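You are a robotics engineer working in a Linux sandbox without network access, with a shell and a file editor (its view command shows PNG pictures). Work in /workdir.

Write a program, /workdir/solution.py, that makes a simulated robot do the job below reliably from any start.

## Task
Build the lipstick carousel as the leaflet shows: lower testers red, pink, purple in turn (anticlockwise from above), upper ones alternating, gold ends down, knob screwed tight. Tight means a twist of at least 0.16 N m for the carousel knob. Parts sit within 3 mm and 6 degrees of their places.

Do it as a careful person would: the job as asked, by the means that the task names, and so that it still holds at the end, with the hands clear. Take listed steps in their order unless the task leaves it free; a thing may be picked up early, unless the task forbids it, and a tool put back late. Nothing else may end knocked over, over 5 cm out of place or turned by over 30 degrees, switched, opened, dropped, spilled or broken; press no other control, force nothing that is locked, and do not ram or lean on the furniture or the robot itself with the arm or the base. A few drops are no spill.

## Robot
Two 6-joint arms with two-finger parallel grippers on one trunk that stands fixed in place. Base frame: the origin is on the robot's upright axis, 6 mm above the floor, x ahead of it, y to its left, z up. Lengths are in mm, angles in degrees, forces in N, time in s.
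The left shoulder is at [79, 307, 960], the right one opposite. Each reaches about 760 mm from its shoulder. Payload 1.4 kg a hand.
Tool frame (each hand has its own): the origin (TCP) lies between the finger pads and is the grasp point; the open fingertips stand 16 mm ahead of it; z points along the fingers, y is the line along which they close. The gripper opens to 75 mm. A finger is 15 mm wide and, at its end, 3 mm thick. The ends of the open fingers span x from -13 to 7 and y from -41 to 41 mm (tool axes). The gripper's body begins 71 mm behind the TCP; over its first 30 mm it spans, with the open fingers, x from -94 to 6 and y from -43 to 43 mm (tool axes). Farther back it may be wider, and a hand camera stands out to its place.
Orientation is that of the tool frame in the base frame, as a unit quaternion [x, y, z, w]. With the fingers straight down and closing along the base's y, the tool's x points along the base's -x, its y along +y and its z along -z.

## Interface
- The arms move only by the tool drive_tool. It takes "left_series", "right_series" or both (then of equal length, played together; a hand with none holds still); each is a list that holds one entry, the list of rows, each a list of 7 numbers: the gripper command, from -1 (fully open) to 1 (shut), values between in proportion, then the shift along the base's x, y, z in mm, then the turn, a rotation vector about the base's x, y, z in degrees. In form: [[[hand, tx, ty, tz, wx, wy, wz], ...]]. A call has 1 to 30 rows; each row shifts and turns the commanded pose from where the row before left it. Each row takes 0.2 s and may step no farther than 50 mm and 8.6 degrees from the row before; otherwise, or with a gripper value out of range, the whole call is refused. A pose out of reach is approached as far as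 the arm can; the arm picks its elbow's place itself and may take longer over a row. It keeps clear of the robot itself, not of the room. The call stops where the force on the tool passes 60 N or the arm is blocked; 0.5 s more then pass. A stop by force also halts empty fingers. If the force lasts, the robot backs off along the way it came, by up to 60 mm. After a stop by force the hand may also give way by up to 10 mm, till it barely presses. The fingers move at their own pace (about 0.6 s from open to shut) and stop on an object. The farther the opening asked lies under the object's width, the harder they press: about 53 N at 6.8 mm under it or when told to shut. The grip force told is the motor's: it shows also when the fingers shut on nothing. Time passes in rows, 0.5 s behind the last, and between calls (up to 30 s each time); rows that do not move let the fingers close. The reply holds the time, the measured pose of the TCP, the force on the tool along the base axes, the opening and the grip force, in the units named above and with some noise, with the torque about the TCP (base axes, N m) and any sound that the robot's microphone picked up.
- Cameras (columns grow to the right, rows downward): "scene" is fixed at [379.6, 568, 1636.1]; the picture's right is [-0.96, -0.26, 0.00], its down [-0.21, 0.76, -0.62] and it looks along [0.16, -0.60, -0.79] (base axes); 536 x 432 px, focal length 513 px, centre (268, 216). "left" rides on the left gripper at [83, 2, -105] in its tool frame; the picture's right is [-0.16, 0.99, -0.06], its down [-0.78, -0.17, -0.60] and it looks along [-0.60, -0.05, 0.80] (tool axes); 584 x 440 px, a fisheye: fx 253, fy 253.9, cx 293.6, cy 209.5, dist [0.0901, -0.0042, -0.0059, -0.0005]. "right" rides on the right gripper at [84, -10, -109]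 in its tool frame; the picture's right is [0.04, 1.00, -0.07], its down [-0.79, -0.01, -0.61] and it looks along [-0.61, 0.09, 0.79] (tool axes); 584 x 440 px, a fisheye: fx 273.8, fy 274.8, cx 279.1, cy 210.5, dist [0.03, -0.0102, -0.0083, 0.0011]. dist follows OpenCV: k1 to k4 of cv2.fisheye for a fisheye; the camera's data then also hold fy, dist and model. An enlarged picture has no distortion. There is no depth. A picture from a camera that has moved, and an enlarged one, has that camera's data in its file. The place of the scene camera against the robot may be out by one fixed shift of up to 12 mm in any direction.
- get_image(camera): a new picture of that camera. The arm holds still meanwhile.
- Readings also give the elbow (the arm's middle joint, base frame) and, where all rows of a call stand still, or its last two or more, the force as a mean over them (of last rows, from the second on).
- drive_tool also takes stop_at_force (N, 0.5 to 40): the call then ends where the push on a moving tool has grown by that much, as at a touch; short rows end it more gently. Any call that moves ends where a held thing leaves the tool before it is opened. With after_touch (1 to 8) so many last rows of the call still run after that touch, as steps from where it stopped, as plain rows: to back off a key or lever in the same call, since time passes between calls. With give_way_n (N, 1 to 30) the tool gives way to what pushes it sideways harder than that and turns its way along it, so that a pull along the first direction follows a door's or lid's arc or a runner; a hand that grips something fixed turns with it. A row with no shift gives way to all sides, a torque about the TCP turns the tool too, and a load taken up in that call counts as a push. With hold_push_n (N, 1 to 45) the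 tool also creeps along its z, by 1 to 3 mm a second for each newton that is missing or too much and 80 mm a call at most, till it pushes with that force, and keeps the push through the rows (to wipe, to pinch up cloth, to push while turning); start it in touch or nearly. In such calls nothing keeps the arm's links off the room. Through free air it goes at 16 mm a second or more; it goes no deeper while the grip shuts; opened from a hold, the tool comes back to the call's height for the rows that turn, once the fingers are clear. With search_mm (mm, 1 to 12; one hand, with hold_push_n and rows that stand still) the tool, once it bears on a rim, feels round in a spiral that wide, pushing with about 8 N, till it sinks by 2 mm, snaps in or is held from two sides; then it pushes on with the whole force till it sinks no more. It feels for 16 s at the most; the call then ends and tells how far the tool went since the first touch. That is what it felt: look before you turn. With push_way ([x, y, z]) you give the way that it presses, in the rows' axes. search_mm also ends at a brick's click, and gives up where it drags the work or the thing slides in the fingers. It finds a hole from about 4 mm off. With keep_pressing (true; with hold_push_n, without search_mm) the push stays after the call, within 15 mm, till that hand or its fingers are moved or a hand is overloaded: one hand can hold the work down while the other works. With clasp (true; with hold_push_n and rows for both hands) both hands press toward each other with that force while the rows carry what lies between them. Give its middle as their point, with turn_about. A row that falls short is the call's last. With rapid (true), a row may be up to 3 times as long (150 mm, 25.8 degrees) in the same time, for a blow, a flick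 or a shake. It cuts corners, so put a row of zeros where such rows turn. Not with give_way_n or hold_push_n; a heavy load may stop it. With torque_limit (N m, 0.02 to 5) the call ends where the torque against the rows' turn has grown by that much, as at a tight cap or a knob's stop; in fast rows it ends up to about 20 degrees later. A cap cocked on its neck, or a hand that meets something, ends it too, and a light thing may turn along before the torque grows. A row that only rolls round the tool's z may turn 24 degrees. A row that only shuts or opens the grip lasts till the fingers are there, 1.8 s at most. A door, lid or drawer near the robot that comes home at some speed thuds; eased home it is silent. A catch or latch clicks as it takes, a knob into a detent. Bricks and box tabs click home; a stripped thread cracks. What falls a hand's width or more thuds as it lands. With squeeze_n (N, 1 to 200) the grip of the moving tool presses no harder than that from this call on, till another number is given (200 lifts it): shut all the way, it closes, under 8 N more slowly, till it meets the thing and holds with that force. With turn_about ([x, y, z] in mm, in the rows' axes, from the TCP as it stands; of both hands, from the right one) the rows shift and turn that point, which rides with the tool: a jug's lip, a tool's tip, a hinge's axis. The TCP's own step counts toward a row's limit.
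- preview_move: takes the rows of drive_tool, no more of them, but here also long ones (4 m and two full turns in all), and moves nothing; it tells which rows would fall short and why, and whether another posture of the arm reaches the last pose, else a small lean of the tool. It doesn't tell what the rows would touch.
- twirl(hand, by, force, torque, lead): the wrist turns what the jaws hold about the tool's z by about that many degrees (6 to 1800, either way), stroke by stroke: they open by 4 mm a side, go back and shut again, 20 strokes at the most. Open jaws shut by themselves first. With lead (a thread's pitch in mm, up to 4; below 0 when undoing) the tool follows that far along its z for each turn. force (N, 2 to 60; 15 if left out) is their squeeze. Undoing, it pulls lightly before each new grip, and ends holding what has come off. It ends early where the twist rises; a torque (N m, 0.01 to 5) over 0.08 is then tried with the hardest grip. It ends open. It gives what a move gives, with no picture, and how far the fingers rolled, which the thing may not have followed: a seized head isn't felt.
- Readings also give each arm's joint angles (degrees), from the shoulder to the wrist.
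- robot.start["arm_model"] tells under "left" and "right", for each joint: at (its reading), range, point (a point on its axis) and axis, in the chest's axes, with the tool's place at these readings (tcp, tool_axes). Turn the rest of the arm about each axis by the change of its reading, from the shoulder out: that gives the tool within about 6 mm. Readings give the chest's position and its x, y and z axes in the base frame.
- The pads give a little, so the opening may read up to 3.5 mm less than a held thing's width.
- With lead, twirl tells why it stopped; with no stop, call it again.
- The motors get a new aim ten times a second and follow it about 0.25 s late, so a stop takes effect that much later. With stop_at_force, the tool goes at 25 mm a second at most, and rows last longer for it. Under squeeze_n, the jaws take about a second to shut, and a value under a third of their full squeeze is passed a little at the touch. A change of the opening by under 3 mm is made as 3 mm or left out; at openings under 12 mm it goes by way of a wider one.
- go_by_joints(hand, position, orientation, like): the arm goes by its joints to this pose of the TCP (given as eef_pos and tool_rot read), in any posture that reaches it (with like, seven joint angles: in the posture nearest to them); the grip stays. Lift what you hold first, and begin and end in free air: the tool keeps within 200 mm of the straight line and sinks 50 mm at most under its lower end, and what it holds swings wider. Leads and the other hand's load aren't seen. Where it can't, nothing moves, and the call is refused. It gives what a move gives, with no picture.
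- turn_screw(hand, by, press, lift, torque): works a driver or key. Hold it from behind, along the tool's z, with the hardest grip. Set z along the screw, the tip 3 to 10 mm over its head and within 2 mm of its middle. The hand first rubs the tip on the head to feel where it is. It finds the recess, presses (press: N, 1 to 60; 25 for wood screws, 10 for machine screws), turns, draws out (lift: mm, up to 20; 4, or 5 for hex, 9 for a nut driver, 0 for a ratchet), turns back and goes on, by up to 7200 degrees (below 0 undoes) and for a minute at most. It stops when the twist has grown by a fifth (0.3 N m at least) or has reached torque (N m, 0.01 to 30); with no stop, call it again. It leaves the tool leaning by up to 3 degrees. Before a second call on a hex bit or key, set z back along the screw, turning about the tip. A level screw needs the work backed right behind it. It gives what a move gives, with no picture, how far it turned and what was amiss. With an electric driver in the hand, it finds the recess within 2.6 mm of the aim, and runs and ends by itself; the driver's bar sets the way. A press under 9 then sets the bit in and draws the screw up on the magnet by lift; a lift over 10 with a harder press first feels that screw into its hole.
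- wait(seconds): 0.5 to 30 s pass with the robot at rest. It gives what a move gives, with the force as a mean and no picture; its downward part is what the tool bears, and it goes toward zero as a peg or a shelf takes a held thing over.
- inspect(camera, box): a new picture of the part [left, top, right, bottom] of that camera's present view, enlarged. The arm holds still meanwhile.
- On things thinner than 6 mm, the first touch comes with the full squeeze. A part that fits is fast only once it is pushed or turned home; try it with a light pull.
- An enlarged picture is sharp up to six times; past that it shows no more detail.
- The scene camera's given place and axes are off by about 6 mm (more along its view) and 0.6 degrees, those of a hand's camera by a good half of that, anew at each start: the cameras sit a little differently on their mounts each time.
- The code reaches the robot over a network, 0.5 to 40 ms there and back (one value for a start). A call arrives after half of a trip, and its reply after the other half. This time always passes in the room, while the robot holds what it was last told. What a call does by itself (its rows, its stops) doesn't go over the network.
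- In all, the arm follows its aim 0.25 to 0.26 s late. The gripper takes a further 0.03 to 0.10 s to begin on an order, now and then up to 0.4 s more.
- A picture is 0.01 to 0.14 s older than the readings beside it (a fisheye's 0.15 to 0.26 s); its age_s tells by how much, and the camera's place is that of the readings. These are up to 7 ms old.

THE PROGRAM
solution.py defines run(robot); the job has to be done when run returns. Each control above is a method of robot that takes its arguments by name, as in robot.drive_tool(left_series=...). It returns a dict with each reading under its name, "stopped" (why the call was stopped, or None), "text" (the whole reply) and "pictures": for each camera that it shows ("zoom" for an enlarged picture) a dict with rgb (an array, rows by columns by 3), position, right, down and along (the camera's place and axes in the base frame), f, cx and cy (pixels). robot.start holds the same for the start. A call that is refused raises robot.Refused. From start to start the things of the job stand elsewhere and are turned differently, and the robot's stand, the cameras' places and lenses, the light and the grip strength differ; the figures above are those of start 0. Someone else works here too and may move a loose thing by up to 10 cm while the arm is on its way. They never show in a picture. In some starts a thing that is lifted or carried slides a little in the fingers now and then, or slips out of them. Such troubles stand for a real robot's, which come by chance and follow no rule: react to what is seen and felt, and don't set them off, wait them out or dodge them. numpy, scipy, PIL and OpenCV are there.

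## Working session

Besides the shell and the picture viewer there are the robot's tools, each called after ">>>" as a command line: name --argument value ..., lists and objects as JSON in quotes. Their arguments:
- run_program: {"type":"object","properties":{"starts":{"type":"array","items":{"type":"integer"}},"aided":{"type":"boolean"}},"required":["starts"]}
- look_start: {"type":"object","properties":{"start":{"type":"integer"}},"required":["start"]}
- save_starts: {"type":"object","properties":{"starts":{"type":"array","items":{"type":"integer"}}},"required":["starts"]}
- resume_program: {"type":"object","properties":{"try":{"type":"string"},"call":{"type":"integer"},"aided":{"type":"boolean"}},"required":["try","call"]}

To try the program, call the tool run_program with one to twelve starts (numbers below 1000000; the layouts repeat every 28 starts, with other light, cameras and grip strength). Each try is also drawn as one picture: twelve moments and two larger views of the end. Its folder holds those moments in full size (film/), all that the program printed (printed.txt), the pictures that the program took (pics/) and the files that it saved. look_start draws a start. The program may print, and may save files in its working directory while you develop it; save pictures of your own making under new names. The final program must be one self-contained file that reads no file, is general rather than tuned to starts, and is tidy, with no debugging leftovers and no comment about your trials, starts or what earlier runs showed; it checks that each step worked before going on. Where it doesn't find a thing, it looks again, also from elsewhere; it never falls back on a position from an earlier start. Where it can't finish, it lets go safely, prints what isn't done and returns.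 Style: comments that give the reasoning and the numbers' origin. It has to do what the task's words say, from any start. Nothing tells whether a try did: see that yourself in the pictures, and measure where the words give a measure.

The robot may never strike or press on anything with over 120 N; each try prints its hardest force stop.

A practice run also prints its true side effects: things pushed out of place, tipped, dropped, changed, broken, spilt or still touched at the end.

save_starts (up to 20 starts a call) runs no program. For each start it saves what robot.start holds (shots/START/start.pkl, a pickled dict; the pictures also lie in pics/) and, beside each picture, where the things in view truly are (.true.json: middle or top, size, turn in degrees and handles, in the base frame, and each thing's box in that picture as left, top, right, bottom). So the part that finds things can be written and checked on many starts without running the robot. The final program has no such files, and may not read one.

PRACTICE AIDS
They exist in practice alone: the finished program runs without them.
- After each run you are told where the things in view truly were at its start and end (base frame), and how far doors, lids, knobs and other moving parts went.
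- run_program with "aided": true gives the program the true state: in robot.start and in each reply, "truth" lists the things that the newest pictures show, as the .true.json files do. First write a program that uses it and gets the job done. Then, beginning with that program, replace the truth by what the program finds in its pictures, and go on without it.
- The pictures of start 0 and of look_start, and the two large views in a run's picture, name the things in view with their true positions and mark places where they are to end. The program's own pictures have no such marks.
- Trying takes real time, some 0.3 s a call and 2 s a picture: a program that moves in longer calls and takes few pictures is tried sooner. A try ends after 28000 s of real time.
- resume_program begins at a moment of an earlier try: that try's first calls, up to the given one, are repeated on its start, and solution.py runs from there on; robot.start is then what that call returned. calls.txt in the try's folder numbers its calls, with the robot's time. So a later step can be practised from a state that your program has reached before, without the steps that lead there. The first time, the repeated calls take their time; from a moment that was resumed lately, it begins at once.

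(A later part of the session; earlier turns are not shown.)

View /workdir/dev/a.png

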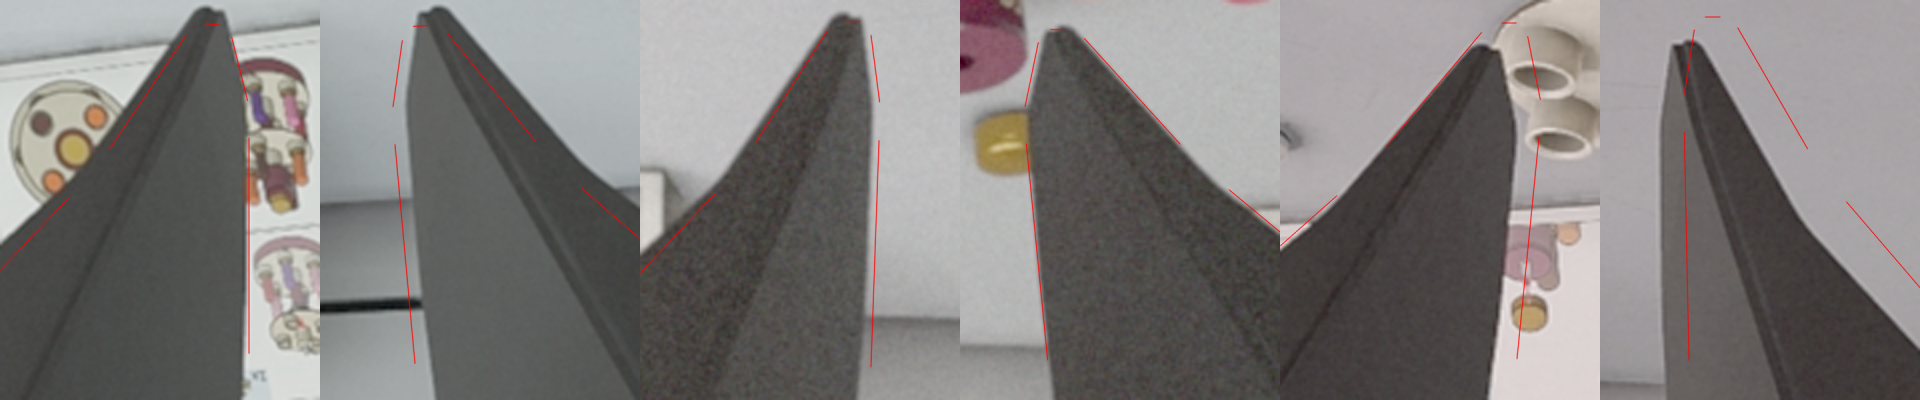

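```bash
cd /workdir && ls -la . src dev runs && wc -l src/* && cat src/00_head.py src/10_kin.py
```

```text
.:
total 40
drwxr-xr-x  8 agent agent 4096 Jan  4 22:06 .
drwxr-xr-x 22 root  root  4096 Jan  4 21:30 ..
drwxr-xr-x  2 agent agent 4096 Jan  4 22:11 dev
drwxr-xr-x  2 agent agent 4096 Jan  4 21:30 pics
drwxr-xr-x  8 agent agent 4096 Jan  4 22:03 runs
drwxr-xr-x 30 agent agent 4096 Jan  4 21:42 shots
-rw-r--r--  1 agent agent 4099 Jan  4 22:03 solution.py
drwxr-xr-x  2 agent agent 4096 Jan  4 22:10 src
drwxr-xr-x  3 agent agent 4096 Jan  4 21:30 start0

dev:
total 13316
drwxr-xr-x 2 agent agent    4096 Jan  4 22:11 .
drwxr-xr-x 8 agent agent    4096 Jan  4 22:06 ..
-rw-r--r-- 1 agent agent   36253 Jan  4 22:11 _all.py
-rw-r--r-- 1 agent agent  823301 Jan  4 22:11 a.png
-rw-r--r-- 1 agent agent 4597875 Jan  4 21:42 all0.png
-rw-r--r-- 1 agent agent 4519328 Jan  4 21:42 all12.png
-rw-r--r-- 1 agent agent 1598855 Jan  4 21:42 all24.png
-rw-r--r-- 1 agent agent 1970787 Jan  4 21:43 b.png
-rw-r--r-- 1 agent agent    7404 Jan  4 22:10 dims.py
-rw-r--r-- 1 agent agent    1493 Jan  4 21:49 exp_base.py
-rw-r--r-- 1 agent agent    3051 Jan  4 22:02 fitk.py
-rw-r--r-- 1 agent agent    1753 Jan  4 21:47 kin.py
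-rw-r--r-- 1 agent agent    1843 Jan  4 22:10 lib.py
-rw-r--r-- 1 agent agent     620 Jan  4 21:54 lm.py
-rw-r--r-- 1 agent agent    1176 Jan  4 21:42 m1.py
-rw-r--r-- 1 agent agent     467 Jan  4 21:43 mont.py
-rw-r--r-- 1 agent agent    3872 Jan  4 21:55 sfm.py
-rw-r--r-- 1 agent agent     998 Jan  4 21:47 t1.py
-rw-r--r-- 1 agent agent    1330 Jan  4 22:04 t2.py
-rw-r--r-- 1 agent agent    2029 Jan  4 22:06 t3.py
-rw-r--r-- 1 agent agent    1272 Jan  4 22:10 t4.py
-rw-r--r-- 1 agent agent     367 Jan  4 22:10 t5.py
-rw-r--r-- 1 agent agent     774 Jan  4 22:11 t6.py

runs:
total 32
drwxr-xr-x 8 agent agent 4096 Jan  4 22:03 .
drwxr-xr-x 8 agent agent 4096 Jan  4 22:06 ..
drwxr-xr-x 3 agent agent 4096 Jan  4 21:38 002_start1
drwxr-xr-x 4 agent agent 4096 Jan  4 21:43 004_start4
drwxr-xr-x 4 agent agent 4096 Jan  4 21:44 005_start4
drwxr-xr-x 4 agent agent 4096 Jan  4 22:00 006_start4
drwxr-xr-x 4 agent agent 4096 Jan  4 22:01 006_start9
drwxr-xr-x 4 agent agent 4096 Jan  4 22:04 007_start4

src:
total 52
drwxr-xr-x 2 agent agent  4096 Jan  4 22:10 .
drwxr-xr-x 8 agent agent  4096 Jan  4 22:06 ..
-rw-r--r-- 1 agent agent  3642 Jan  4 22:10 00_head.py
-rw-r--r-- 1 agent agent  4964 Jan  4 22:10 10_kin.py
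-rw-r--r-- 1 agent agent 12632 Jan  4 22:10 20_shapes.py
-rw-r--r-- 1 agent agent 15015 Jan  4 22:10 30_vision.py
  125 src/00_head.py
   96 src/10_kin.py
  251 src/20_shapes.py
  286 src/30_vision.py
  758 total
"""Builds the lipstick carousel with two soft arms, guided by the hand cameras.

The leaflet's order: thrust ring, large plate, six testers, spacer tube, thrust
ring, small plate, four testers, sign drum, knob.

The arms' readings are several degrees off, far more than the fits allow.  So
the program first calibrates both arms on the carousel's foot, then finds every
part by matching its outline, and steers each grip and each fit by what the
cameras show: one hand works while the other looks on from the side.

Units are mm, degrees (radians where said), N and s; places are in the base frame.
"""
import itertools

import cv2
import numpy as np
from scipy import ndimage
from scipy.optimize import linear_sum_assignment
from scipy.spatial import ConvexHull
from scipy.spatial.transform import Rotation

UP = np.array([0.0, 0.0, 1.0])


class Trouble(Exception):
    """A step did not work out; the caller may try it anew."""


# --------------------------------------------------------------------------
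# Geometry
# --------------------------------------------------------------------------

def norm(v):
    return np.linalg.norm(v, axis=-1)


def unit(v):
    v = np.asarray(v, float)
    return v / np.maximum(norm(v), 1e-9)[..., None]


def turn(degrees):
    """Matrix of a rotation vector."""
    return cv2.Rodrigues(np.radians(np.asarray(degrees, float)))[0]


def turn_of(matrix):
    """Rotation vector of a matrix."""
    return Rotation.from_matrix(matrix).as_rotvec(degrees=True)


def turn_onto(a, b):
    """The shortest rotation vector that takes direction a to direction b."""
    axis = np.cross(a, b)
    return unit(axis) * np.degrees(np.arctan2(norm(axis), np.dot(a, b)))


def level(heading):
    """The level unit vector of a heading."""
    return np.array([np.cos(np.radians(heading)), np.sin(np.radians(heading)), 0.0])


def bearing(v):
    return np.degrees(np.arctan2(v[1], v[0]))


def wrap(angle, period=360.0):
    return (angle + period / 2) % period - period / 2


def attitude(heading, tilt, roll=0.0):
    """Tool axes with the fingers tilted from straight down toward a heading.

    Without roll the jaws close along a level line and the camera hangs under the hand.
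    """
    return turn([0, 0, heading]) @ turn([0, -tilt, 0]) @ np.diag([-1.0, 1.0, -1.0]) @ turn([0, 0, roll])


def heading_of(axes):
    return wrap(bearing(axes[:, 1]) - 90.0)


def tilt_of(axes):
    return np.degrees(np.arctan2(-axes[2, 0], -axes[2, 2]))


class Pose:
    """A place p and axes R."""

    def __init__(self, p, R=None):
        self.p = np.array(p, float)
        self.R = np.eye(3) if R is None else np.array(R, float)

    def __matmul__(self, other):
        return Pose(self.p + self.R @ other.p, self.R @ other.R)

    def inverse(self):
        return Pose(-self.R.T @ self.p, self.R.T)

    def out(self, points):
        """Own coordinates to outer ones."""
        return np.asarray(points, float) @ self.R.T + self.p

    def into(self, points):
        """Outer coordinates to own ones."""
        return (np.asarray(points, float) - self.p) @ self.R

    def shifted(self, by):
        return Pose(self.p + by, self.R)

    def turned(self, by, about):
        Q = turn(by)
        return Pose(about + Q @ (self.p - about), Q @ self.R)

    def plus(self, step):
        """Shifted by step[:3] and turned by step[3:] about its own origin."""
        return Pose(self.p + step[:3], turn(step[3:]) @ self.R)

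    def minus(self, other):
        return np.r_[self.p - other.p, turn_of(self.R @ other.R.T)]

    def toward(self, other, share):
        return self.plus(share * other.minus(self))


# --------------------------------------------------------------------------
# An arm's kinematics, and how far its readings are from the truth
# --------------------------------------------------------------------------

JOINTS = [0, 1, 3, 4, 5, 6]      # the third of the seven listed joints is a dummy

# The unknowns of one arm, with their usual values and spreads: six joint offsets
# (the brief's 2 to 6 degrees, mostly in the wrist), sag in degrees per N m of the
# two big joints and of two wrist joints, half the play of the first joint, the
# camera's shift and turn about the fingertips (the shift is small once the
# fingers were seen; the turn is the brief's), and the seat of the whole arm.
ERROR_MEAN = np.r_[np.zeros(6), 0.07, 0.02, 0.35, 0.9, 0.12, np.zeros(12)]
ERROR_SPREAD = np.r_[1.5, 1.0, 1.0, 3.0, 2.0, 3.0, 0.03, 0.03, 0.2, 0.3, 0.04,
                     [0.2] * 3, [0.35] * 3, [0.7] * 3, [0.15] * 3]
MOUNT = slice(11, 17)


class Reading:
    """What one arm reads at one moment, and to which side its first joint's play lies."""

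    def __init__(self, pose, joints, play, opening):
        self.pose, self.joints, self.play, self.opening = pose, joints, play, opening


class Kinematics:
    def __init__(self, start, side):
        model, chest = start["arm_model"][side], np.array(start["chest position"])
        self.zero = np.array(model["at"])[JOINTS]
        self.limits = np.array(model["range"])[JOINTS]
        self.points = np.array(model["point"])[JOINTS] + chest
        self.axes = unit(np.array(model["axis"])[JOINTS])
        self.tool = Pose(np.array(model["tcp"]) + chest, turn(turn_of(np.array(model["tool_axes"]).T)))
        self.shoulder = self.points[0]
        # The elbow is kept 8 degrees short of straight; that costs only 1.3 mm of reach.
        upper, fore = self.points[2] - self.points[1], self.points[3] - self.points[2]
        self.limits[2, 0] = self.zero[2] - norm(turn_onto(upper, fore)) + 8.0
        self.errors = ERROR_MEAN.copy()

    def forward(self, joints):
        """The tool's pose, and a point and the axis of each joint."""
        R, t = np.eye(3), np.zeros(3)
        points, axes = np.empty((6, 3)), np.empty((6, 3))
        for i, (point, axis) in enumerate(zip(self.points, self.axes)):
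            points[i], axes[i] = R @ point + t, R @ axis
            R = R @ turn(axis * (joints[i] - self.zero[i]))
            t = points[i] - R @ point
        return Pose(t, R) @ self.tool, points, axes

    def slips(self, joints, play, errors):
        """True minus read joint angles."""
        tool, points, axes = self.forward(joints)
        # Rough link masses (kg) are enough: the fitted sag takes up their scale.
        masses = np.array([1.0, 1.0, 0.4, 0.4, 0.7])
        centres = np.array([(points[1] + points[2]) / 2, (points[2] + points[3]) / 2,
                            points[4], points[5], tool.out([-40, 0, -95])])
        slips = errors[:6].copy()
        for j in range(1, 5):
            lever = masses[j - 1:] @ (centres[j - 1:] - points[j])
            slips[j] += errors[5 + j] * 9.81e-3 * (axes[j, 1] * lever[0] - axes[j, 0] * lever[1])
        slips[0] -= errors[10] * play
        return slips

    def seat(self, errors):
        return Pose([0, 0, 0]).turned(errors[20:23], self.shoulder).shifted(errors[17:20])

    def truth(self, reading, errors=None):
        """Where the tool really is."""
        errors = self.errors if errors is None else errors
        true = self.forward(reading.joints + self.slips(reading.joints, reading.play, errors))[0]
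        return self.seat(errors) @ true @ self.forward(reading.joints)[0].inverse() @ reading.pose

    def solve(self, goal, joints, slips=0.0, spare=0.0):
        """Damped Newton steps to the joint readings for a pose; also tells how far it falls short."""
        weights = np.r_[1, 1, 1, 5, 5, 5]        # a degree counts like 5 mm
        for _ in range(30):
            tool, points, axes = self.forward(joints + slips)
            miss = goal.minus(tool) * weights
            if norm(miss) < 0.03:
                break
            J = np.vstack([np.radians(np.cross(axes, tool.p - points)).T, 5 * axes.T])
            step = np.linalg.solve(J.T @ J + 0.01 * np.eye(6), J.T @ miss)
            before, joints = joints, joints + step * min(1.0, 20.0 / np.abs(step).max())
            margin = spare * np.array([1, 1, 0, 1, 1, 1])
            joints = np.clip(joints, self.limits[:, 0] + margin, self.limits[:, 1] - margin)
            if np.abs(joints - before).max() < 0.002:
                break
        return joints, norm(miss)

    def inverse(self, goal, joints, play=0.0):
        """The joint readings at which the tool truly has a pose, and how far it falls short."""
        goal = self.seat(self.errors).inverse() @ goal
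        for _ in range(2):
            joints, short = self.solve(goal, joints, self.slips(joints, play, self.errors), spare=2.0)
        return joints, short
```

```bash
cd /workdir && cat src/20_shapes.py
```

```text
# --------------------------------------------------------------------------
# Shapes of the parts and of the hand
# --------------------------------------------------------------------------
# Every part is turned about an upright axis.  A profile lists its corners from
# the underside outward and up: radius, height, whether the corner shows as a
# line inside the outline, and the paint of the face that follows.  The sizes
# were measured on enlarged pictures and hold for a foot of 136 mm; the kit's
# common scale is measured at each start.

FOOT = [(0, 0, 0, None), (68, 0, 0, "maroon"), (68, 8.5, 0, None), (67.4, 10, 0, None), (66, 10.6, 0, "maroon"),
        (5, 12, 0, None), (5, 204, 0, None), (3.7, 206, 0, None), (3.7, 216.8, 0, None), (3, 218, 0, None),
        (0, 218, 0, None)]
RING = [(5.4, 1.6, 0, None), (7, 0, 1, "steel"), (15.6, 0, 0, None), (16.2, 0.6, 0, "steel"), (16.2, 3.6, 1, "black"),
        (16.2, 5.4, 1, "steel"), (16.2, 8.4, 0, None), (15.6, 9, 0, "steel"), (7, 9, 1, None), (5.4, 7.4, 1, None),
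        (5.4, 1.6, 0, None)]
SPACER = [(5.4, 1.6, 0, None), (7, 0, 0, "maroon"), (10.4, 0, 0, "maroon"), (10.4, 50, 0, "maroon"), (7, 50, 0, None),
          (5.4, 48.4, 0, None)]
DRUM = [(5.4, 1.6, 0, None), (7, 0, 0, "maroon"), (21, 0, 0, "maroon"), (21, 46, 0, "maroon"), (5.4, 46, 1, None),
        (5.4, 36, 0, None)]
KNOB = [(4, 8, 0, None), (4, 1.5, 0, None), (5.5, 0, 1, "gold"), (15, 0, 0, "gold"), (15, 13, 0, None),
        (14.3, 15, 0, None), (12.5, 16.3, 0, "gold"), (0, 17, 0, None)]
TESTER = [(0, 0, 0, "gold"), (8.2, 0, 0, None), (9, 0.8, 0, "gold"), (9.1, 23, 1, "cap"), (9.2, 66.5, 0, None),
          (8.5, 68.6, 0, None), (6.5, 69.8, 0, "cap"), (0, 70, 0, None)]
CUP = [(12.7, 4, 0, "cream"), (12.7, 18, 1, None), (11.2, 18, 0, None), (9.7, 16.5, 1, None), (9.7, 4, 0, None)]


def plate_profile(radius):
    return [(5.4, 1.6, 0, None), (7, 0, 1, "cream"), (radius, 0, 1, "gold"), (radius, 4, 1, "cream"),
            (13, 4, 0, "cream"), (13, 36, 1, "cream"), (5.4, 36, 1, None), (5.4, 26, 0, None)]


class Shape:
    """Turned pieces, each (x, y, profile), and the cylinders (x, y, radius, low, high) that they fill."""

    def __init__(self, pieces, solids, cups=()):
        self.pieces = [(np.array([x, y, 0.0]), np.array([c[:3] for c in profile], float), [c[3] for c in profile])
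                       for x, y, profile in pieces]
        self.solids = np.array(solids, float)
        self.cups = np.array(cups, float)
        self.radius, self.height = self.solids[0, 2], self.solids[:, 4].max()
        self.skin, self.skin_normals, self.skin_paints = self._skin()

    def _skin(self):
        """Points all over the faces, about 5 mm apart (9 on the wide discs)."""
        points, normals, paints = [], [], []
        for centre, corners, faces in self.pieces:
            for (r0, z0, _), (r1, z1, _), paint in zip(corners, corners[1:], faces):
                length = np.hypot(r1 - r0, z1 - z0)
                step = 9.0 if abs(r1 - r0) > 30 else 5.0
                rows = int(np.ceil(length / step))
                for share in (np.arange(rows) + 0.5) / rows:
                    r, z = r0 + share * (r1 - r0), z0 + share * (z1 - z0)
                    out = circle(max(5, int(2 * np.pi * r / step)))
                    points.append(centre + r * out + z * UP)
                    normals.append((out * (z1 - z0) - UP * (r1 - r0)) / length)
                    paints += [paint or ""] * len(out)
        return np.vstack(points), np.vstack(normals), np.array(paints)

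    def outline(self, eye, pixel):
        """Points on the lines seen from eye, about 5 pixels (of that size) apart, their tangents and normals."""
        found = []
        for number, (centre, corners, _) in enumerate(self.pieces):
            e = eye - centre
            run = np.diff(corners[:, :2], axis=0)
            lengths = norm(run)
            normals = np.c_[run[:, 1], -run[:, 0]] / lengths[:, None]
            for k, (r, z, marked) in enumerate(corners[:-1]):
                nr, nz = normals[k]
                # The two lines along which a flank turns away from the eye.
                if abs(nr) > 0.9 and lengths[k] > 1.5:
                    cosine = (r - nz * (e[2] - z) / nr) / max(np.hypot(e[0], e[1]), 1e-6)
                    count = int(np.clip(lengths[k] / (5 * pixel), 1, 40))
                    along = corners[k, :2] + np.outer((np.arange(count) + 0.5) / count, run[k])
                    for sign in (-1, 1) if nr > 0 and abs(cosine) < 1 else ():
                        out = level(bearing(e) + sign * np.degrees(np.arccos(cosine)))
                        found.append(np.c_[centre + np.outer(along[:, 0], out) + np.outer(along[:, 1], UP),
                                           np.tile(np.r_[UP, out, min(number, 1) * 100 + k + 0.5], (count, 1))])
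                if k == 0:
                    continue
                # A corner shows where one of its faces is turned away, or as a marked line
                # where both faces are seen at least 2 pixels wide.
                out = circle(int(np.clip(2 * np.pi * r / (5 * pixel), 12, 120 if r > 30 else 60)))
                points = r * out + z * UP
                sight = unit(e - points)
                facing = np.c_[np.sum(sight * out, axis=1), sight[:, 2]] @ normals[k - 1:k + 1].T
                convex = run[k - 1, 0] * run[k, 1] - run[k - 1, 1] * run[k, 0] > 0
                shows = (facing[:, 0] * facing[:, 1] < 0) & convex
                if marked:
                    shows |= (facing * lengths[k - 1:k + 1]).min(axis=1) > min(2 * pixel, 0.8)
                mean = unit(normals[k - 1] + normals[k])
                found.append(np.c_[centre + points, np.cross(UP, out), mean[0] * out + mean[1] * UP,
                                   np.full(len(out), min(number, 1) * 100 + k)][shows])
        found = np.vstack(found)
        return found[:, :3], found[:, 3:6], found[:, 6:9], found[:, 9]


def circle(count):
    angles = (np.arange(count) + 0.5) * 2 * np.pi / count
    return np.c_[np.cos(angles), np.sin(angles), np.zeros(count)]


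def plain_shape(profile):
    radius, height = np.max([c[:2] for c in profile], axis=0)
    return Shape([(0, 0, profile)], [(0, 0, radius, 0, height)])


def plate_shape(radius, count, pitch_radius):
    cups = [pitch_radius * level(360.0 * i / count) + CUP[0][1] * UP for i in range(count)]
    return Shape([(0, 0, plate_profile(radius))] + [(x, y, CUP) for x, y, _ in cups],
                 [(0, 0, radius, 0, 4), (0, 0, 13, 4, 36)] + [(x, y, 12.7, 4, 18) for x, y, _ in cups], cups)


SHAPES = {"foot": Shape([(0, 0, FOOT)], [(0, 0, 68, 0, 10), (0, 0, 5, 10, 204), (0, 0, 3.7, 204, 218)]),
          "ring": plain_shape(RING), "spacer": plain_shape(SPACER), "drum": plain_shape(DRUM),
          "knob": plain_shape(KNOB), "tester": plain_shape(TESTER),
          "large plate": plate_shape(69, 6, 50), "small plate": plate_shape(59, 4, 40)}


class Part:
    """A thing of the kit.  Its pose is that of the middle of its underside."""

    def __init__(self, kind, pose, scale, colour=None):
        self.kind, self.pose, self.scale, self.colour = kind, pose, scale, colour
        self.shape = SHAPES[kind]

    def __str__(self):
        return f"{self.colour} {self.kind}" if self.colour else self.kind

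    def at(self, pose):
        return Part(self.kind, pose, self.scale, self.colour)

    @property
    def axis(self):
        return self.pose.R[:, 2]

    @property
    def radius(self):
        return self.scale * self.shape.radius

    @property
    def height(self):
        return self.scale * self.shape.height

    @property
    def middle(self):
        return self.pose.p + self.axis * self.height / 2

    @property
    def top(self):
        return self.pose.p + self.axis * self.height

    @property
    def lean(self):
        return norm(turn_onto(UP, self.axis)) if self.axis[2] > -0.9999 else 180.0

    def cloud(self):
        return self.pose.out(self.scale * self.shape.skin)

    def distance(self, points):
        """Of each point from the part's cylinders; below zero inside."""
        local, solids = self.pose.into(points)[:, None], self.scale * self.shape.solids
        aside = norm(local[..., :2] - solids[:, :2]) - solids[:, 2]
        return np.maximum(aside, np.maximum(solids[:, 3] - local[..., 2], local[..., 2] - solids[:, 4])).min(axis=1)

    def hides(self, points, eye, grow):
        """Which points the part's cylinders, grown by that much, hide from eye."""
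        a = self.pose.into(points)
        d = self.pose.into(eye) - a
        d[np.abs(d[:, 2]) < 1e-6, 2] = 1e-6
        hidden = np.zeros(len(a), bool)
        dd = d[:, 0] ** 2 + d[:, 1] ** 2 + 1e-9
        for x, y, r, low, high in self.scale * self.shape.solids:
            ox, oy = a[:, 0] - x, a[:, 1] - y
            nearest = -(ox * d[:, 0] + oy * d[:, 1]) / dd
            half = np.sqrt(np.maximum(nearest ** 2 - (ox ** 2 + oy ** 2 - (r + grow) ** 2) / dd, 0))
            t0, t1 = (low - grow - a[:, 2]) / d[:, 2], (high + grow - a[:, 2]) / d[:, 2]
            enter, leave = np.maximum(nearest - half, np.minimum(t0, t1)), np.minimum(nearest + half, np.maximum(t0, t1))
            # A ray that starts inside a cylinder, as from a rounded corner, has to cross 5 mm of it.
            hidden |= (enter < 1) & (leave > np.where(enter > 0, enter, 5.0 / norm(d)))
        return hidden


class Block:
    """A convex piece of the hand."""

    def __init__(self, corners):
        hull = ConvexHull(corners)
        self.corners = hull.points[hull.vertices]
        planes = np.unique(np.round(hull.equations, 4), axis=0)
        self.normals, self.offsets = planes[:, :3], planes[:, 3]

    def distance(self, points):
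        return (points @ self.normals.T + self.offsets).max(axis=1)

    def hides(self, points, eye, grow):
        here = points @ self.normals.T + self.offsets - grow
        there = eye @ self.normals.T + self.offsets - grow
        with np.errstate(divide="ignore", invalid="ignore"):
            cut = here / (here - there)
        enter = np.where(there < here, cut, 0.0).max(axis=1).clip(0, None)
        return enter < np.where(there > here, cut, 1.0).min(axis=1).clip(None, 1)


def box(xs, ys, zs):
    return np.array(list(itertools.product(xs, ys, zs)), float)


# A finger's cross sections, measured on side and front views of the hand: tool z,
# its span in tool x, and its thickness outward from the pad.
FINGER = [(16, -5, 6.3, 3), (-9, -26.5, 6.3, 7), (-40, -57, 6.3, 17.5), (-52, -94, 6.3, 20), (-66, -94, 6.3, 20)]
# The lines of a finger's outline in its own camera: x, distance outward from the pad, z.
FINGER_LINES = [((6.3, 15.0, -33), (6.3, 8.3, -13)), ((6.3, 6.5, -6), (6.3, 3.5, 13)), ((5.8, 2.3, 15.6), (5.8, 0.8, 15.6)),
                ((4, 0, 16), (-4, 0, 16)), ((-7, 0, 13.5), (-22, 0, -4))]


class HandShape:
    """The hand in its tool frame, as convex blocks; each finger's blocks ride on its pad."""

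    def __init__(self, mount):
        self.fingers = [(sign, Block(np.vstack([box((back, front), (0, sign * thick), [z])
                                                for z, back, front, thick in pair])))
                        for sign in (-1, 1) for pair in zip(FINGER, FINGER[1:])]
        axis, behind = np.array([-44.6, 0, 0]), mount.out([0, 0, -10.5])
        rod = box([0], (-5, 5), (-5, 5))
        self.camera = Block(mount.out(box((-10, 10), (-10, 10), (-21, 0))))
        self.body = [Block(box((-94, 6.3), (-43, 43), (-58, -82))),
                     Block(box((-90, -70), (-20, 20), (-82, -106))),
                     Block(np.vstack([axis + 31 * circle(8) + z * UP for z in (-82, -190)])),
                     Block(np.vstack([behind + rod, axis + behind[2] * UP + rod])), self.camera]

    def blocks(self, opening):
        """Each block with the shift that it has at this opening."""
        return ([(block, np.array([0, sign * opening / 2, 0])) for sign, block in self.fingers]
                + [(block, np.zeros(3)) for block in self.body])


class HandAt:
    """The hand at a pose, as something that hides things."""

    def __init__(self, shape, pose, opening):
        self.blocks, self.pose = shape.blocks(opening), pose

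    def hides(self, points, eye, grow):
        points, eye = self.pose.into(points), self.pose.into(eye)
        hidden = np.zeros(len(points), bool)
        for block, shift in self.blocks:
            if block.distance((eye - shift)[None])[0] > 12:      # not the camera's own housing
                hidden |= block.hides(points - shift, eye - shift, grow)
        return hidden
```

```bash
cd /workdir && cat src/30_vision.py; cat dev/lib.py dev/exp_base.py
```

```text
# --------------------------------------------------------------------------
# Seeing: pictures, outline matching and the adjustment of poses
# --------------------------------------------------------------------------

# Hue, its tolerance, and the ranges of saturation and of brightness (the counter has 1)
# of each paint, as read off pictures balanced on the grey counter.
PAINTS = {"maroon": (338, 18, (0.35, 1.1), (0.1, 1.1)), "cream": (45, 30, (0.07, 0.4), (0.45, 2.5)),
          "gold": (40, 11, (0.5, 1.1), (0.2, 2.5)), "red": (351, 9, (0.65, 1.1), (0.5, 2.5)),
          "pink": (320, 14, (0.3, 0.68), (0.7, 2.5)), "purple": (264, 22, (0.4, 1.1), (0.3, 2.5)),
          "orange": (19, 9, (0.55, 1.1), (0.7, 2.5)), "brown": (8, 18, (0.3, 0.8), (0.12, 0.7)),
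          "steel": (0, 400, (-0.1, 0.16), (0.4, 3.0)), "black": (0, 400, (-0.1, 0.45), (-0.1, 0.55))}
CAP_COLOURS = ("red", "pink", "purple", "orange", "brown")

# What is left of a camera's pose error after calibration; the play of the first joint is most of it.
VIEW_SPREAD = np.array([0.8, 0.8, 0.5, 0.08, 0.08, 0.1])


class View:
    """An enlarged (pinhole) picture and the pose of its camera."""

    def __init__(self, picture, pose, gains, hands=()):
        self.rgb, self.f = picture["rgb"], picture["f"]
        self.centre = np.array([picture["cx"], picture["cy"]]) - 0.5     # pixel middles count from 0
        self.size = np.array(self.rgb.shape[1::-1])
        self.expected = self.pose = pose
        self.gains, self.hands, self.spread = gains, list(hands), VIEW_SPREAD
        self.arm = self.reading = None
        # The root evens out the grain and lets dark parts stand out from the dark fingers.
        root = cv2.GaussianBlur(np.sqrt(self.rgb.astype(np.float32) + 4), (0, 0), 0.8)
        self.dx = cv2.Sobel(root, -1, 1, 0, scale=0.125)
        self.dy = cv2.Sobel(root, -1, 0, 1, scale=0.125)
        xx, yy, xy = (cv2.GaussianBlur((a * b).sum(axis=2), (0, 0), 1.0)
                      for a, b in ((self.dx, self.dx), (self.dy, self.dy), (self.dx, self.dy)))
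        self.grain = float(np.sqrt(np.percentile((xx + yy)[::4, ::4], 30)))
        # The direction of the edge at each pixel, as a doubled angle: clutter averages to zero in it.
        self.field = np.dstack([xx - yy, 2 * xy]) / (xx + yy + 0.05 ** 2 + (1.5 * self.grain) ** 2)[..., None]
        self._hsv, self._paints = None, {}

    def project(self, points):
        local = self.pose.into(points)
        return self.centre + self.f * local[..., :2] / np.maximum(local[..., 2:], 1e-3)

    def rays(self, pixels):
        flat = (np.asarray(pixels, float) - self.centre) / self.f
        return unit(np.concatenate([flat, np.ones_like(flat[..., :1])], axis=-1)) @ self.pose.R.T

    def on_level(self, pixels, z):
        rays = self.rays(pixels)
        return self.pose.p + rays * ((z - self.pose.p[2]) / np.minimum(rays[..., 2:], -1e-3))

    def covers(self, pixels, border=4):
        return np.all((pixels > border) & (pixels < self.size - 1 - border), axis=-1)

    def pick(self, image, pixels):
        index = np.clip(np.rint(pixels), 0, self.size - 1).astype(np.int32)
        return image[index[..., 1], index[..., 0]]

    def hsv(self):
        """Hue, saturation and brightness, all relative to the picture's grey things."""
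        if self._hsv is None:
            rgb = cv2.GaussianBlur(self.rgb.astype(np.float32), (0, 0), 0.9) * self.gains.astype(np.float32)
            self._hsv = cv2.cvtColor(rgb + 1, cv2.COLOR_RGB2HSV)
            sample = self._hsv[::6, ::6].reshape(-1, 3)
            grey = sample[(sample[:, 1] < 0.2) & (sample[:, 2] > 60), 2]
            self._hsv[..., 2] /= np.median(grey) if len(grey) > 100 else 140.0
        return self._hsv

    def paint(self, name):
        """How well each pixel suits a paint, from 0 to 1."""
        if name not in self._paints:
            if name == "cap":
                suits = np.max([self.paint(colour) for colour in CAP_COLOURS], axis=0)
            else:
                hue, width, (s0, s1), (v0, v1) = PAINTS[name]
                h, s, v = cv2.split(self.hsv())
                suits = (np.clip(2 - np.abs(wrap(h - hue)) / width, 0, 1)
                         * np.clip(1 + np.minimum(s - s0, s1 - s) / 0.06, 0, 1)
                         * np.clip(1 + np.minimum(v - v0, v1 - v) / 0.15, 0, 1))
            self._paints[name] = suits
        return self._paints[name]

    def sees(self, points, others, part=None):
        """Which points lie in the picture and are hidden neither by a hand nor by a part."""
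        seen = self.covers(self.project(points))
        if part is not None:
            seen &= ~part.hides(points, self.pose.p, -0.3)
        for thing in [*self.hands, *others]:
            if thing is not part and seen.any():
                seen[seen] = ~thing.hides(points[seen], self.pose.p, 0.6)
        return seen


class Sighting:
    """The outline points of a part that a view should show, and where it does show them."""

    def __init__(self, view, part, others=()):
        self.view, self.part = view, part
        self.others = [other for other in others if other is not part]
        self.trace()

    def trace(self):
        view, part = self.view, self.part
        self.pixel = max(view.pose.into(part.middle)[2], 60.0) / view.f
        points, tangents, normals, ids = part.shape.outline(part.pose.into(view.pose.p) / part.scale, self.pixel)
        seen = view.sees(part.pose.out(part.scale * points + 0.3 * normals), self.others, part)
        self.points, self.tangents, self.ids = points[seen], tangents[seen], ids[seen]
        self.found, self.strength = np.zeros((len(self.points), 2)), np.zeros(len(self.points))

    def places(self):
        return self.part.pose.out(self.part.scale * self.points)

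    def lines(self):
        """The points in the picture, and the outline's direction there."""
        places = self.places()
        pixels = self.view.project(places)
        return pixels, unit(self.view.project(places + 0.1 * self.tangents @ self.part.pose.R.T) - pixels)

    def match(self, reach):
        """Finds the strongest edge near each point, across the outline, to a fraction of a pixel."""
        if len(self.points) == 0:
            self.across = np.zeros((0, 2))
            return
        pixels, along = self.lines()
        self.across = along[:, ::-1] * [1, -1]
        steps = np.arange(-reach - 0.5, reach + 0.6, 0.5)
        slope = 0.0
        for shift in (-1.5, 0.0, 1.5):
            at = ((pixels + shift * along)[:, None] + steps[:, None] * self.across[:, None]).astype(np.float32)
            slope = slope + sum(cv2.remap(image, at, None, cv2.INTER_LINEAR) * self.across[:, None, k:k + 1]
                                for k, image in enumerate((self.view.dx, self.view.dy))) / 3
        slope = norm(slope)
        before, middle, after = slope[:, :-2], slope[:, 1:-1], slope[:, 2:]
        floor = 0.03 + 1.2 * self.view.grain
        worth = np.where((middle >= before) & (middle > after) & (middle > floor), middle / (middle + 3 * floor), 0)
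        best = np.argmax(worth * np.exp(-0.5 * (steps[1:-1] / (0.7 * reach)) ** 2), axis=1)
        row = np.arange(len(best))
        a, b, c = before[row, best], middle[row, best], after[row, best]
        offset = steps[best + 1] + 0.25 * np.clip((a - c) / np.minimum(a - 2 * b + c, -1e-9), -1, 1)
        self.found, self.strength = pixels + offset[:, None] * self.across, worth[row, best]

    def misses(self):
        return np.sum((self.view.project(self.places()) - self.found) * self.across, axis=1)

    @property
    def tolerance(self):
        """In pixels: the picture's own blur, and 0.1 mm for the facets and the error of the profiles."""
        return np.hypot(0.4, 0.1 / self.pixel)

    def share(self):
        """The share of the outline that lies on an edge of the picture."""
        if len(self.points) < 8:
            return 0.0
        return float(np.mean((self.strength > 0) & (np.abs(self.misses()) < 1.8 * self.tolerance)))

    def equations(self, slack):
        """Weighted misses, and their slopes for the part's pose, the camera's pose and the scale."""
        view, places = self.view, self.places()
        local = view.pose.into(places)
        slope = np.c_[self.across, -np.sum(self.across * local[:, :2], axis=1) / local[:, 2]]
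        slope = (slope * view.f / local[:, 2:]) @ view.pose.R.T
        misses = self.misses()
        # Neighbouring points err alike, so a whole outline counts as 40 points at the most.
        weights = np.sqrt(self.strength * min(1.0, 40 / max(len(misses), 1))
                          / (1 + (misses / (slack * self.tolerance)) ** 2) ** 2) / self.tolerance
        slope = slope * weights[:, None]
        arm = places - self.part.pose.p
        return (misses * weights, np.c_[slope, np.radians(np.cross(arm, slope))],
                -np.c_[slope, np.radians(np.cross(places - view.pose.p, slope))],
                np.sum(slope * arm, axis=1) / self.part.scale)

    def painted(self):
        """For each paint, some points of the part that the view should show in it."""
        part, shape = self.part, self.part.shape
        points = part.cloud()
        facing = np.sum((shape.skin_normals @ part.pose.R.T) * unit(self.view.pose.p - points), axis=1) > 0.25
        groups = {}
        for paint in sorted(set(shape.skin_paints) - {""}):
            chosen = thinned(points[facing & (shape.skin_paints == paint)], 40)
            chosen = thinned(chosen[self.view.sees(chosen, self.others, part)], 16)
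            if len(chosen) > 2:
                groups[(part.colour or paint) if paint == "cap" else paint] = chosen
        return groups

    def scorer(self, most=90):
        """A function that rates steps (rows of shift and turn) away from the part's pose, by edges and by paint."""
        view, origin = self.view, self.part.pose.p
        chosen = thinned(np.arange(len(self.points)), most)
        along = self.lines()[1][chosen]
        wanted = np.c_[along[:, 1] ** 2 - along[:, 0] ** 2, -2 * along[:, 0] * along[:, 1]].astype(np.float32)
        groups = self.painted()
        points = np.vstack([self.places()[chosen], *groups.values()]) - origin

        def rate(steps):
            if len(chosen) < 8:
                return np.zeros(len(steps)), np.zeros(len(steps))
            moved = points
            if np.any(steps[:, 3:]):
                moved = points @ Rotation.from_rotvec(-steps[:, 3:], degrees=True).as_matrix()
            pixels = view.project(moved + (origin + steps[:, :3])[:, None])
            inside = view.covers(pixels, 0)
            first = len(chosen)
            edges = (np.sum(view.pick(view.field, pixels[:, :first]) * wanted, axis=2) * inside[:, :first]).mean(axis=1)
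            paints = np.zeros(len(steps))
            for paint, group in groups.items():
                span = slice(first, first + len(group))
                paints += (view.pick(view.paint(paint), pixels[:, span]) * inside[:, span]).mean(axis=1) / len(groups)
                first += len(group)
            return edges, paints
        return rate


def thinned(items, most):
    return items[np.linspace(0, len(items) - 1, most).astype(int)] if len(items) > most else items


class Belief:
    """Where a part is thought to be: a pose, and the steps (columns) of one standard deviation from it."""

    def __init__(self, pose, aside, up, lean=0.0, spin=0.0, pivot=None):
        self.pose = pose
        self.steps = np.diag([aside, aside, up, 0, 0, 0]).astype(float)
        self.steps[3:, 3:] = pose.R * np.maximum([lean, lean, spin], 1e-3)
        if pivot is not None:       # a held part swings about the pads, not about its underside
            self.steps[:3, 3:] = np.radians(np.cross(self.steps[3:, 3:].T, pose.p - pivot)).T
        self.inverse = np.linalg.inv(self.steps)


def adjust(sightings, beliefs, slack=1.5, rounds=2):
    """Least squares for the poses of the parts and cameras; gives the parts' joint covariance."""
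    views = list({id(s.view): s.view for s in sightings}.values())
    things = [*beliefs, *views]
    spans = {id(thing): slice(6 * i, 6 * i + 6) for i, thing in enumerate(things)}
    for _ in range(rounds):
        H, g = np.zeros((6 * len(things),) * 2), np.zeros(6 * len(things))
        for thing in things:
            if thing in beliefs:
                root, off = beliefs[thing].inverse, thing.pose.minus(beliefs[thing].pose)
            else:
                root, off = np.diag(1 / thing.spread), thing.pose.minus(thing.expected)
            span = spans[id(thing)]
            H[span, span] += root.T @ root
            g[span] += root.T @ root @ off
        for sighting in sightings:
            misses, by_part, by_view, _ = sighting.equations(slack)
            J = np.zeros((len(misses), len(g)))
            J[:, spans[id(sighting.part)]], J[:, spans[id(sighting.view)]] = by_part, by_view
            H += J.T @ J
            g += J.T @ misses
        step = -np.linalg.solve(H, g)
        for thing in things:
            thing.pose = thing.pose.plus(step[spans[id(thing)]])
    return np.linalg.inv(H)[:6 * len(beliefs), :6 * len(beliefs)]


def spot(view, part, belief, others=()):
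    """Finds a part in one view within about 2.5 standard deviations of a belief.

    Random poses are rated and the best ones refined; the outline is then drawn onto the edges.
    The sighting that comes back has a copy of the part at the pose found, and its ratings.
    """
    others = [other for other in others if other is not part]
    copy = part.at(belief.pose)
    view.pose = view.expected
    sighting = Sighting(view, copy, others)
    # The camera's own doubt is taken as more doubt about the part, so that the view stays put.
    wide = Belief(belief.pose, 1.0, 1.0)
    wide.steps = np.linalg.cholesky(belief.steps @ belief.steps.T + np.diag(np.r_[view.spread[:3], 0, 0, 0] ** 2))
    wide.inverse = np.linalg.inv(wide.steps)
    rate, dice = sighting.scorer(), np.random.default_rng(0)
    draws = np.vstack([np.zeros(6), dice.normal(size=(1500, 6)) * dice.uniform(0.3, 1.3, (1500, 1))])
    for width, keep in ((0.35, 30), (0.18, 15), (0.08, 6), (0.03, 3), (0.0, 1)):
        edges, paints = rate(draws @ wide.steps.T)
        best = draws[np.argsort(0.006 * np.sum(draws ** 2, axis=1) - edges - 0.4 * paints)[:keep]]
        draws = np.vstack([best, np.repeat(best, 25, axis=0) + width * dice.normal(size=(25 * keep, 6))])
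    copy.pose = belief.pose.plus(wide.steps @ best[0])
    spread, view.spread = view.spread, np.full(6, 1e-4)
    for reach, slack in ((4, 4.0), (3, 2.5), (2, 1.5)):
        sighting.trace()
        sighting.match(max(reach, reach * sighting.tolerance / 0.7))
        adjust([sighting], {copy: wide}, slack)
    view.spread, view.pose = spread, view.expected
    sighting.edges, sighting.paints = (float(rating[0]) for rating in sighting.scorer(200)(np.zeros((1, 6))))
    sighting.fit = sighting.share()
    return sighting


import glob,os,sys
_src=''.join(open(f).read() for f in sorted(glob.glob('/workdir/src/[0-9]*.py')))
open('/workdir/dev/_all.py','w').write(_src)
from _all import *
import _all as S
import pickle,json,time
np.set_printoptions(precision=2,suppress=True,linewidth=160)
def truth(s):
    T={}
    for c in('scene','left','right'):
        for t in json.load(open(f'/workdir/shots/{s}/pics/000_{c}.true.json'))['things']:
            T[(t['name'],tuple(t['centre']))]=t
    return list(T.values())
def mont(ims,n,path='/workdir/dev/a.png',sz=None):
    H=max(i.shape[0] for i in ims);W=max(i.shape[1] for i in ims);o=[]
    for i in ims:
        c=np.zeros((H,W,3),np.uint8);c[:i.shape[0],:i.shape[1]]=i
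        if sz: c=cv2.resize(c,(sz,sz*H//W),interpolation=cv2.INTER_AREA)
        o.append(c)
    while len(o)%n:o.append(np.zeros_like(o[0]))
    cv2.imwrite(path,np.vstack([np.hstack(o[i:i+n]) for i in range(0,len(o),n)]))
def draw(view,sightings,text='',k=1,gamma=0.75):
    im=cv2.resize((255*(view.rgb[:,:,::-1]/255)**gamma).astype(np.uint8),None,fx=k,fy=k,interpolation=cv2.INTER_CUBIC)
    for s in sightings:
        if not len(s.points): continue
        px=view.project(s.places());ok=(s.strength>0)&(np.abs(s.misses())<1.8*s.tolerance)
        for p,o in zip(px,ok): cv2.circle(im,tuple(int(v) for v in np.clip(((p+.5)*k-.5)*16,-1e6,1e6)),14,(0,255,0) if o else (0,0,255),-1,cv2.LINE_AA,4)
    im=np.ascontiguousarray(im[::-1,::-1])
    cv2.putText(im,text,(3,16),0,0.55,(0,0,0),3);cv2.putText(im,text,(3,16),0,0.55,(0,255,255),1)
    return im
def rd_of(l,play=0):
    a=l['cam'];r=l['r'];return Reading(Pose(r[a+'_eef_pos'],Rotation.from_quat(r[a+'_tool_rot']).as_matrix()),np.array(r[a+'_joint angles'])[JOINTS],play,r[a+'_opening'])
def cam_of(p): return Pose(p['position'],turn(turn_of(np.c_[p['right'],p['down'],p['along']])))
import numpy as np, cv2, time, os, pickle
from scipy.spatial.transform import Rotation as Rot
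def rot(v): return Rot.from_rotvec(v).as_matrix()
def att(psi,th,roll=0):
    return rot([0,0,np.radians(psi)])@rot([0,-np.radians(th),0])@np.diag([-1.,1,-1])@rot([0,0,np.radians(roll)])
class X:
    def __init__(s,robot):
        s.robot=robot; s.r=robot.start; s.g={'left':-1,'right':-1}; s.log=[]
    def pose(s,a): return np.array(s.r[a+'_eef_pos']),Rot.from_quat(s.r[a+'_tool_rot']).as_matrix()
    def drive(s,a,rows,**k):
        s.r=s.robot.drive_tool(**{a+'_series':[[[float(v) for v in r] for r in rows]]},**k)
        if s.r['stopped']: print('STOP',s.r['stopped'])
        return s.r
    def go(s,a,p,R,n=2,step=30,**k):
        for i in range(n):
            p0,R0=s.pose(a); d=np.array(p)-p0; w=Rot.from_matrix(R@R0.T).as_rotvec(degrees=True)
            m=int(max(1,np.ceil(np.linalg.norm(d)/step),np.ceil(np.linalg.norm(w)/7)))
            if i and np.linalg.norm(d)<1: break
            s.drive(a,[[s.g[a],*(d/m),*(w/m)]]*m,**k)
            if s.r['stopped']: break
    def grip(s,a,g,**k):
        s.g[a]=g; s.drive(a,[[g,0,0,0,0,0,0]],**k)
    def shot(s,a,box,tag=''):
        z=s.robot.inspect(camera=a,box=[int(v) for v in box])['pictures']['zoom']
        s.log.append(dict(cam=a,pic=z,r={k:v for k,v in s.r.items() if k not in('pictures','text')},tag=tag,box=box)); return z
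    def save(s): pickle.dump((({k:v for k,v in s.robot.start.items()}),s.log),open('log.pkl','wb'))
```

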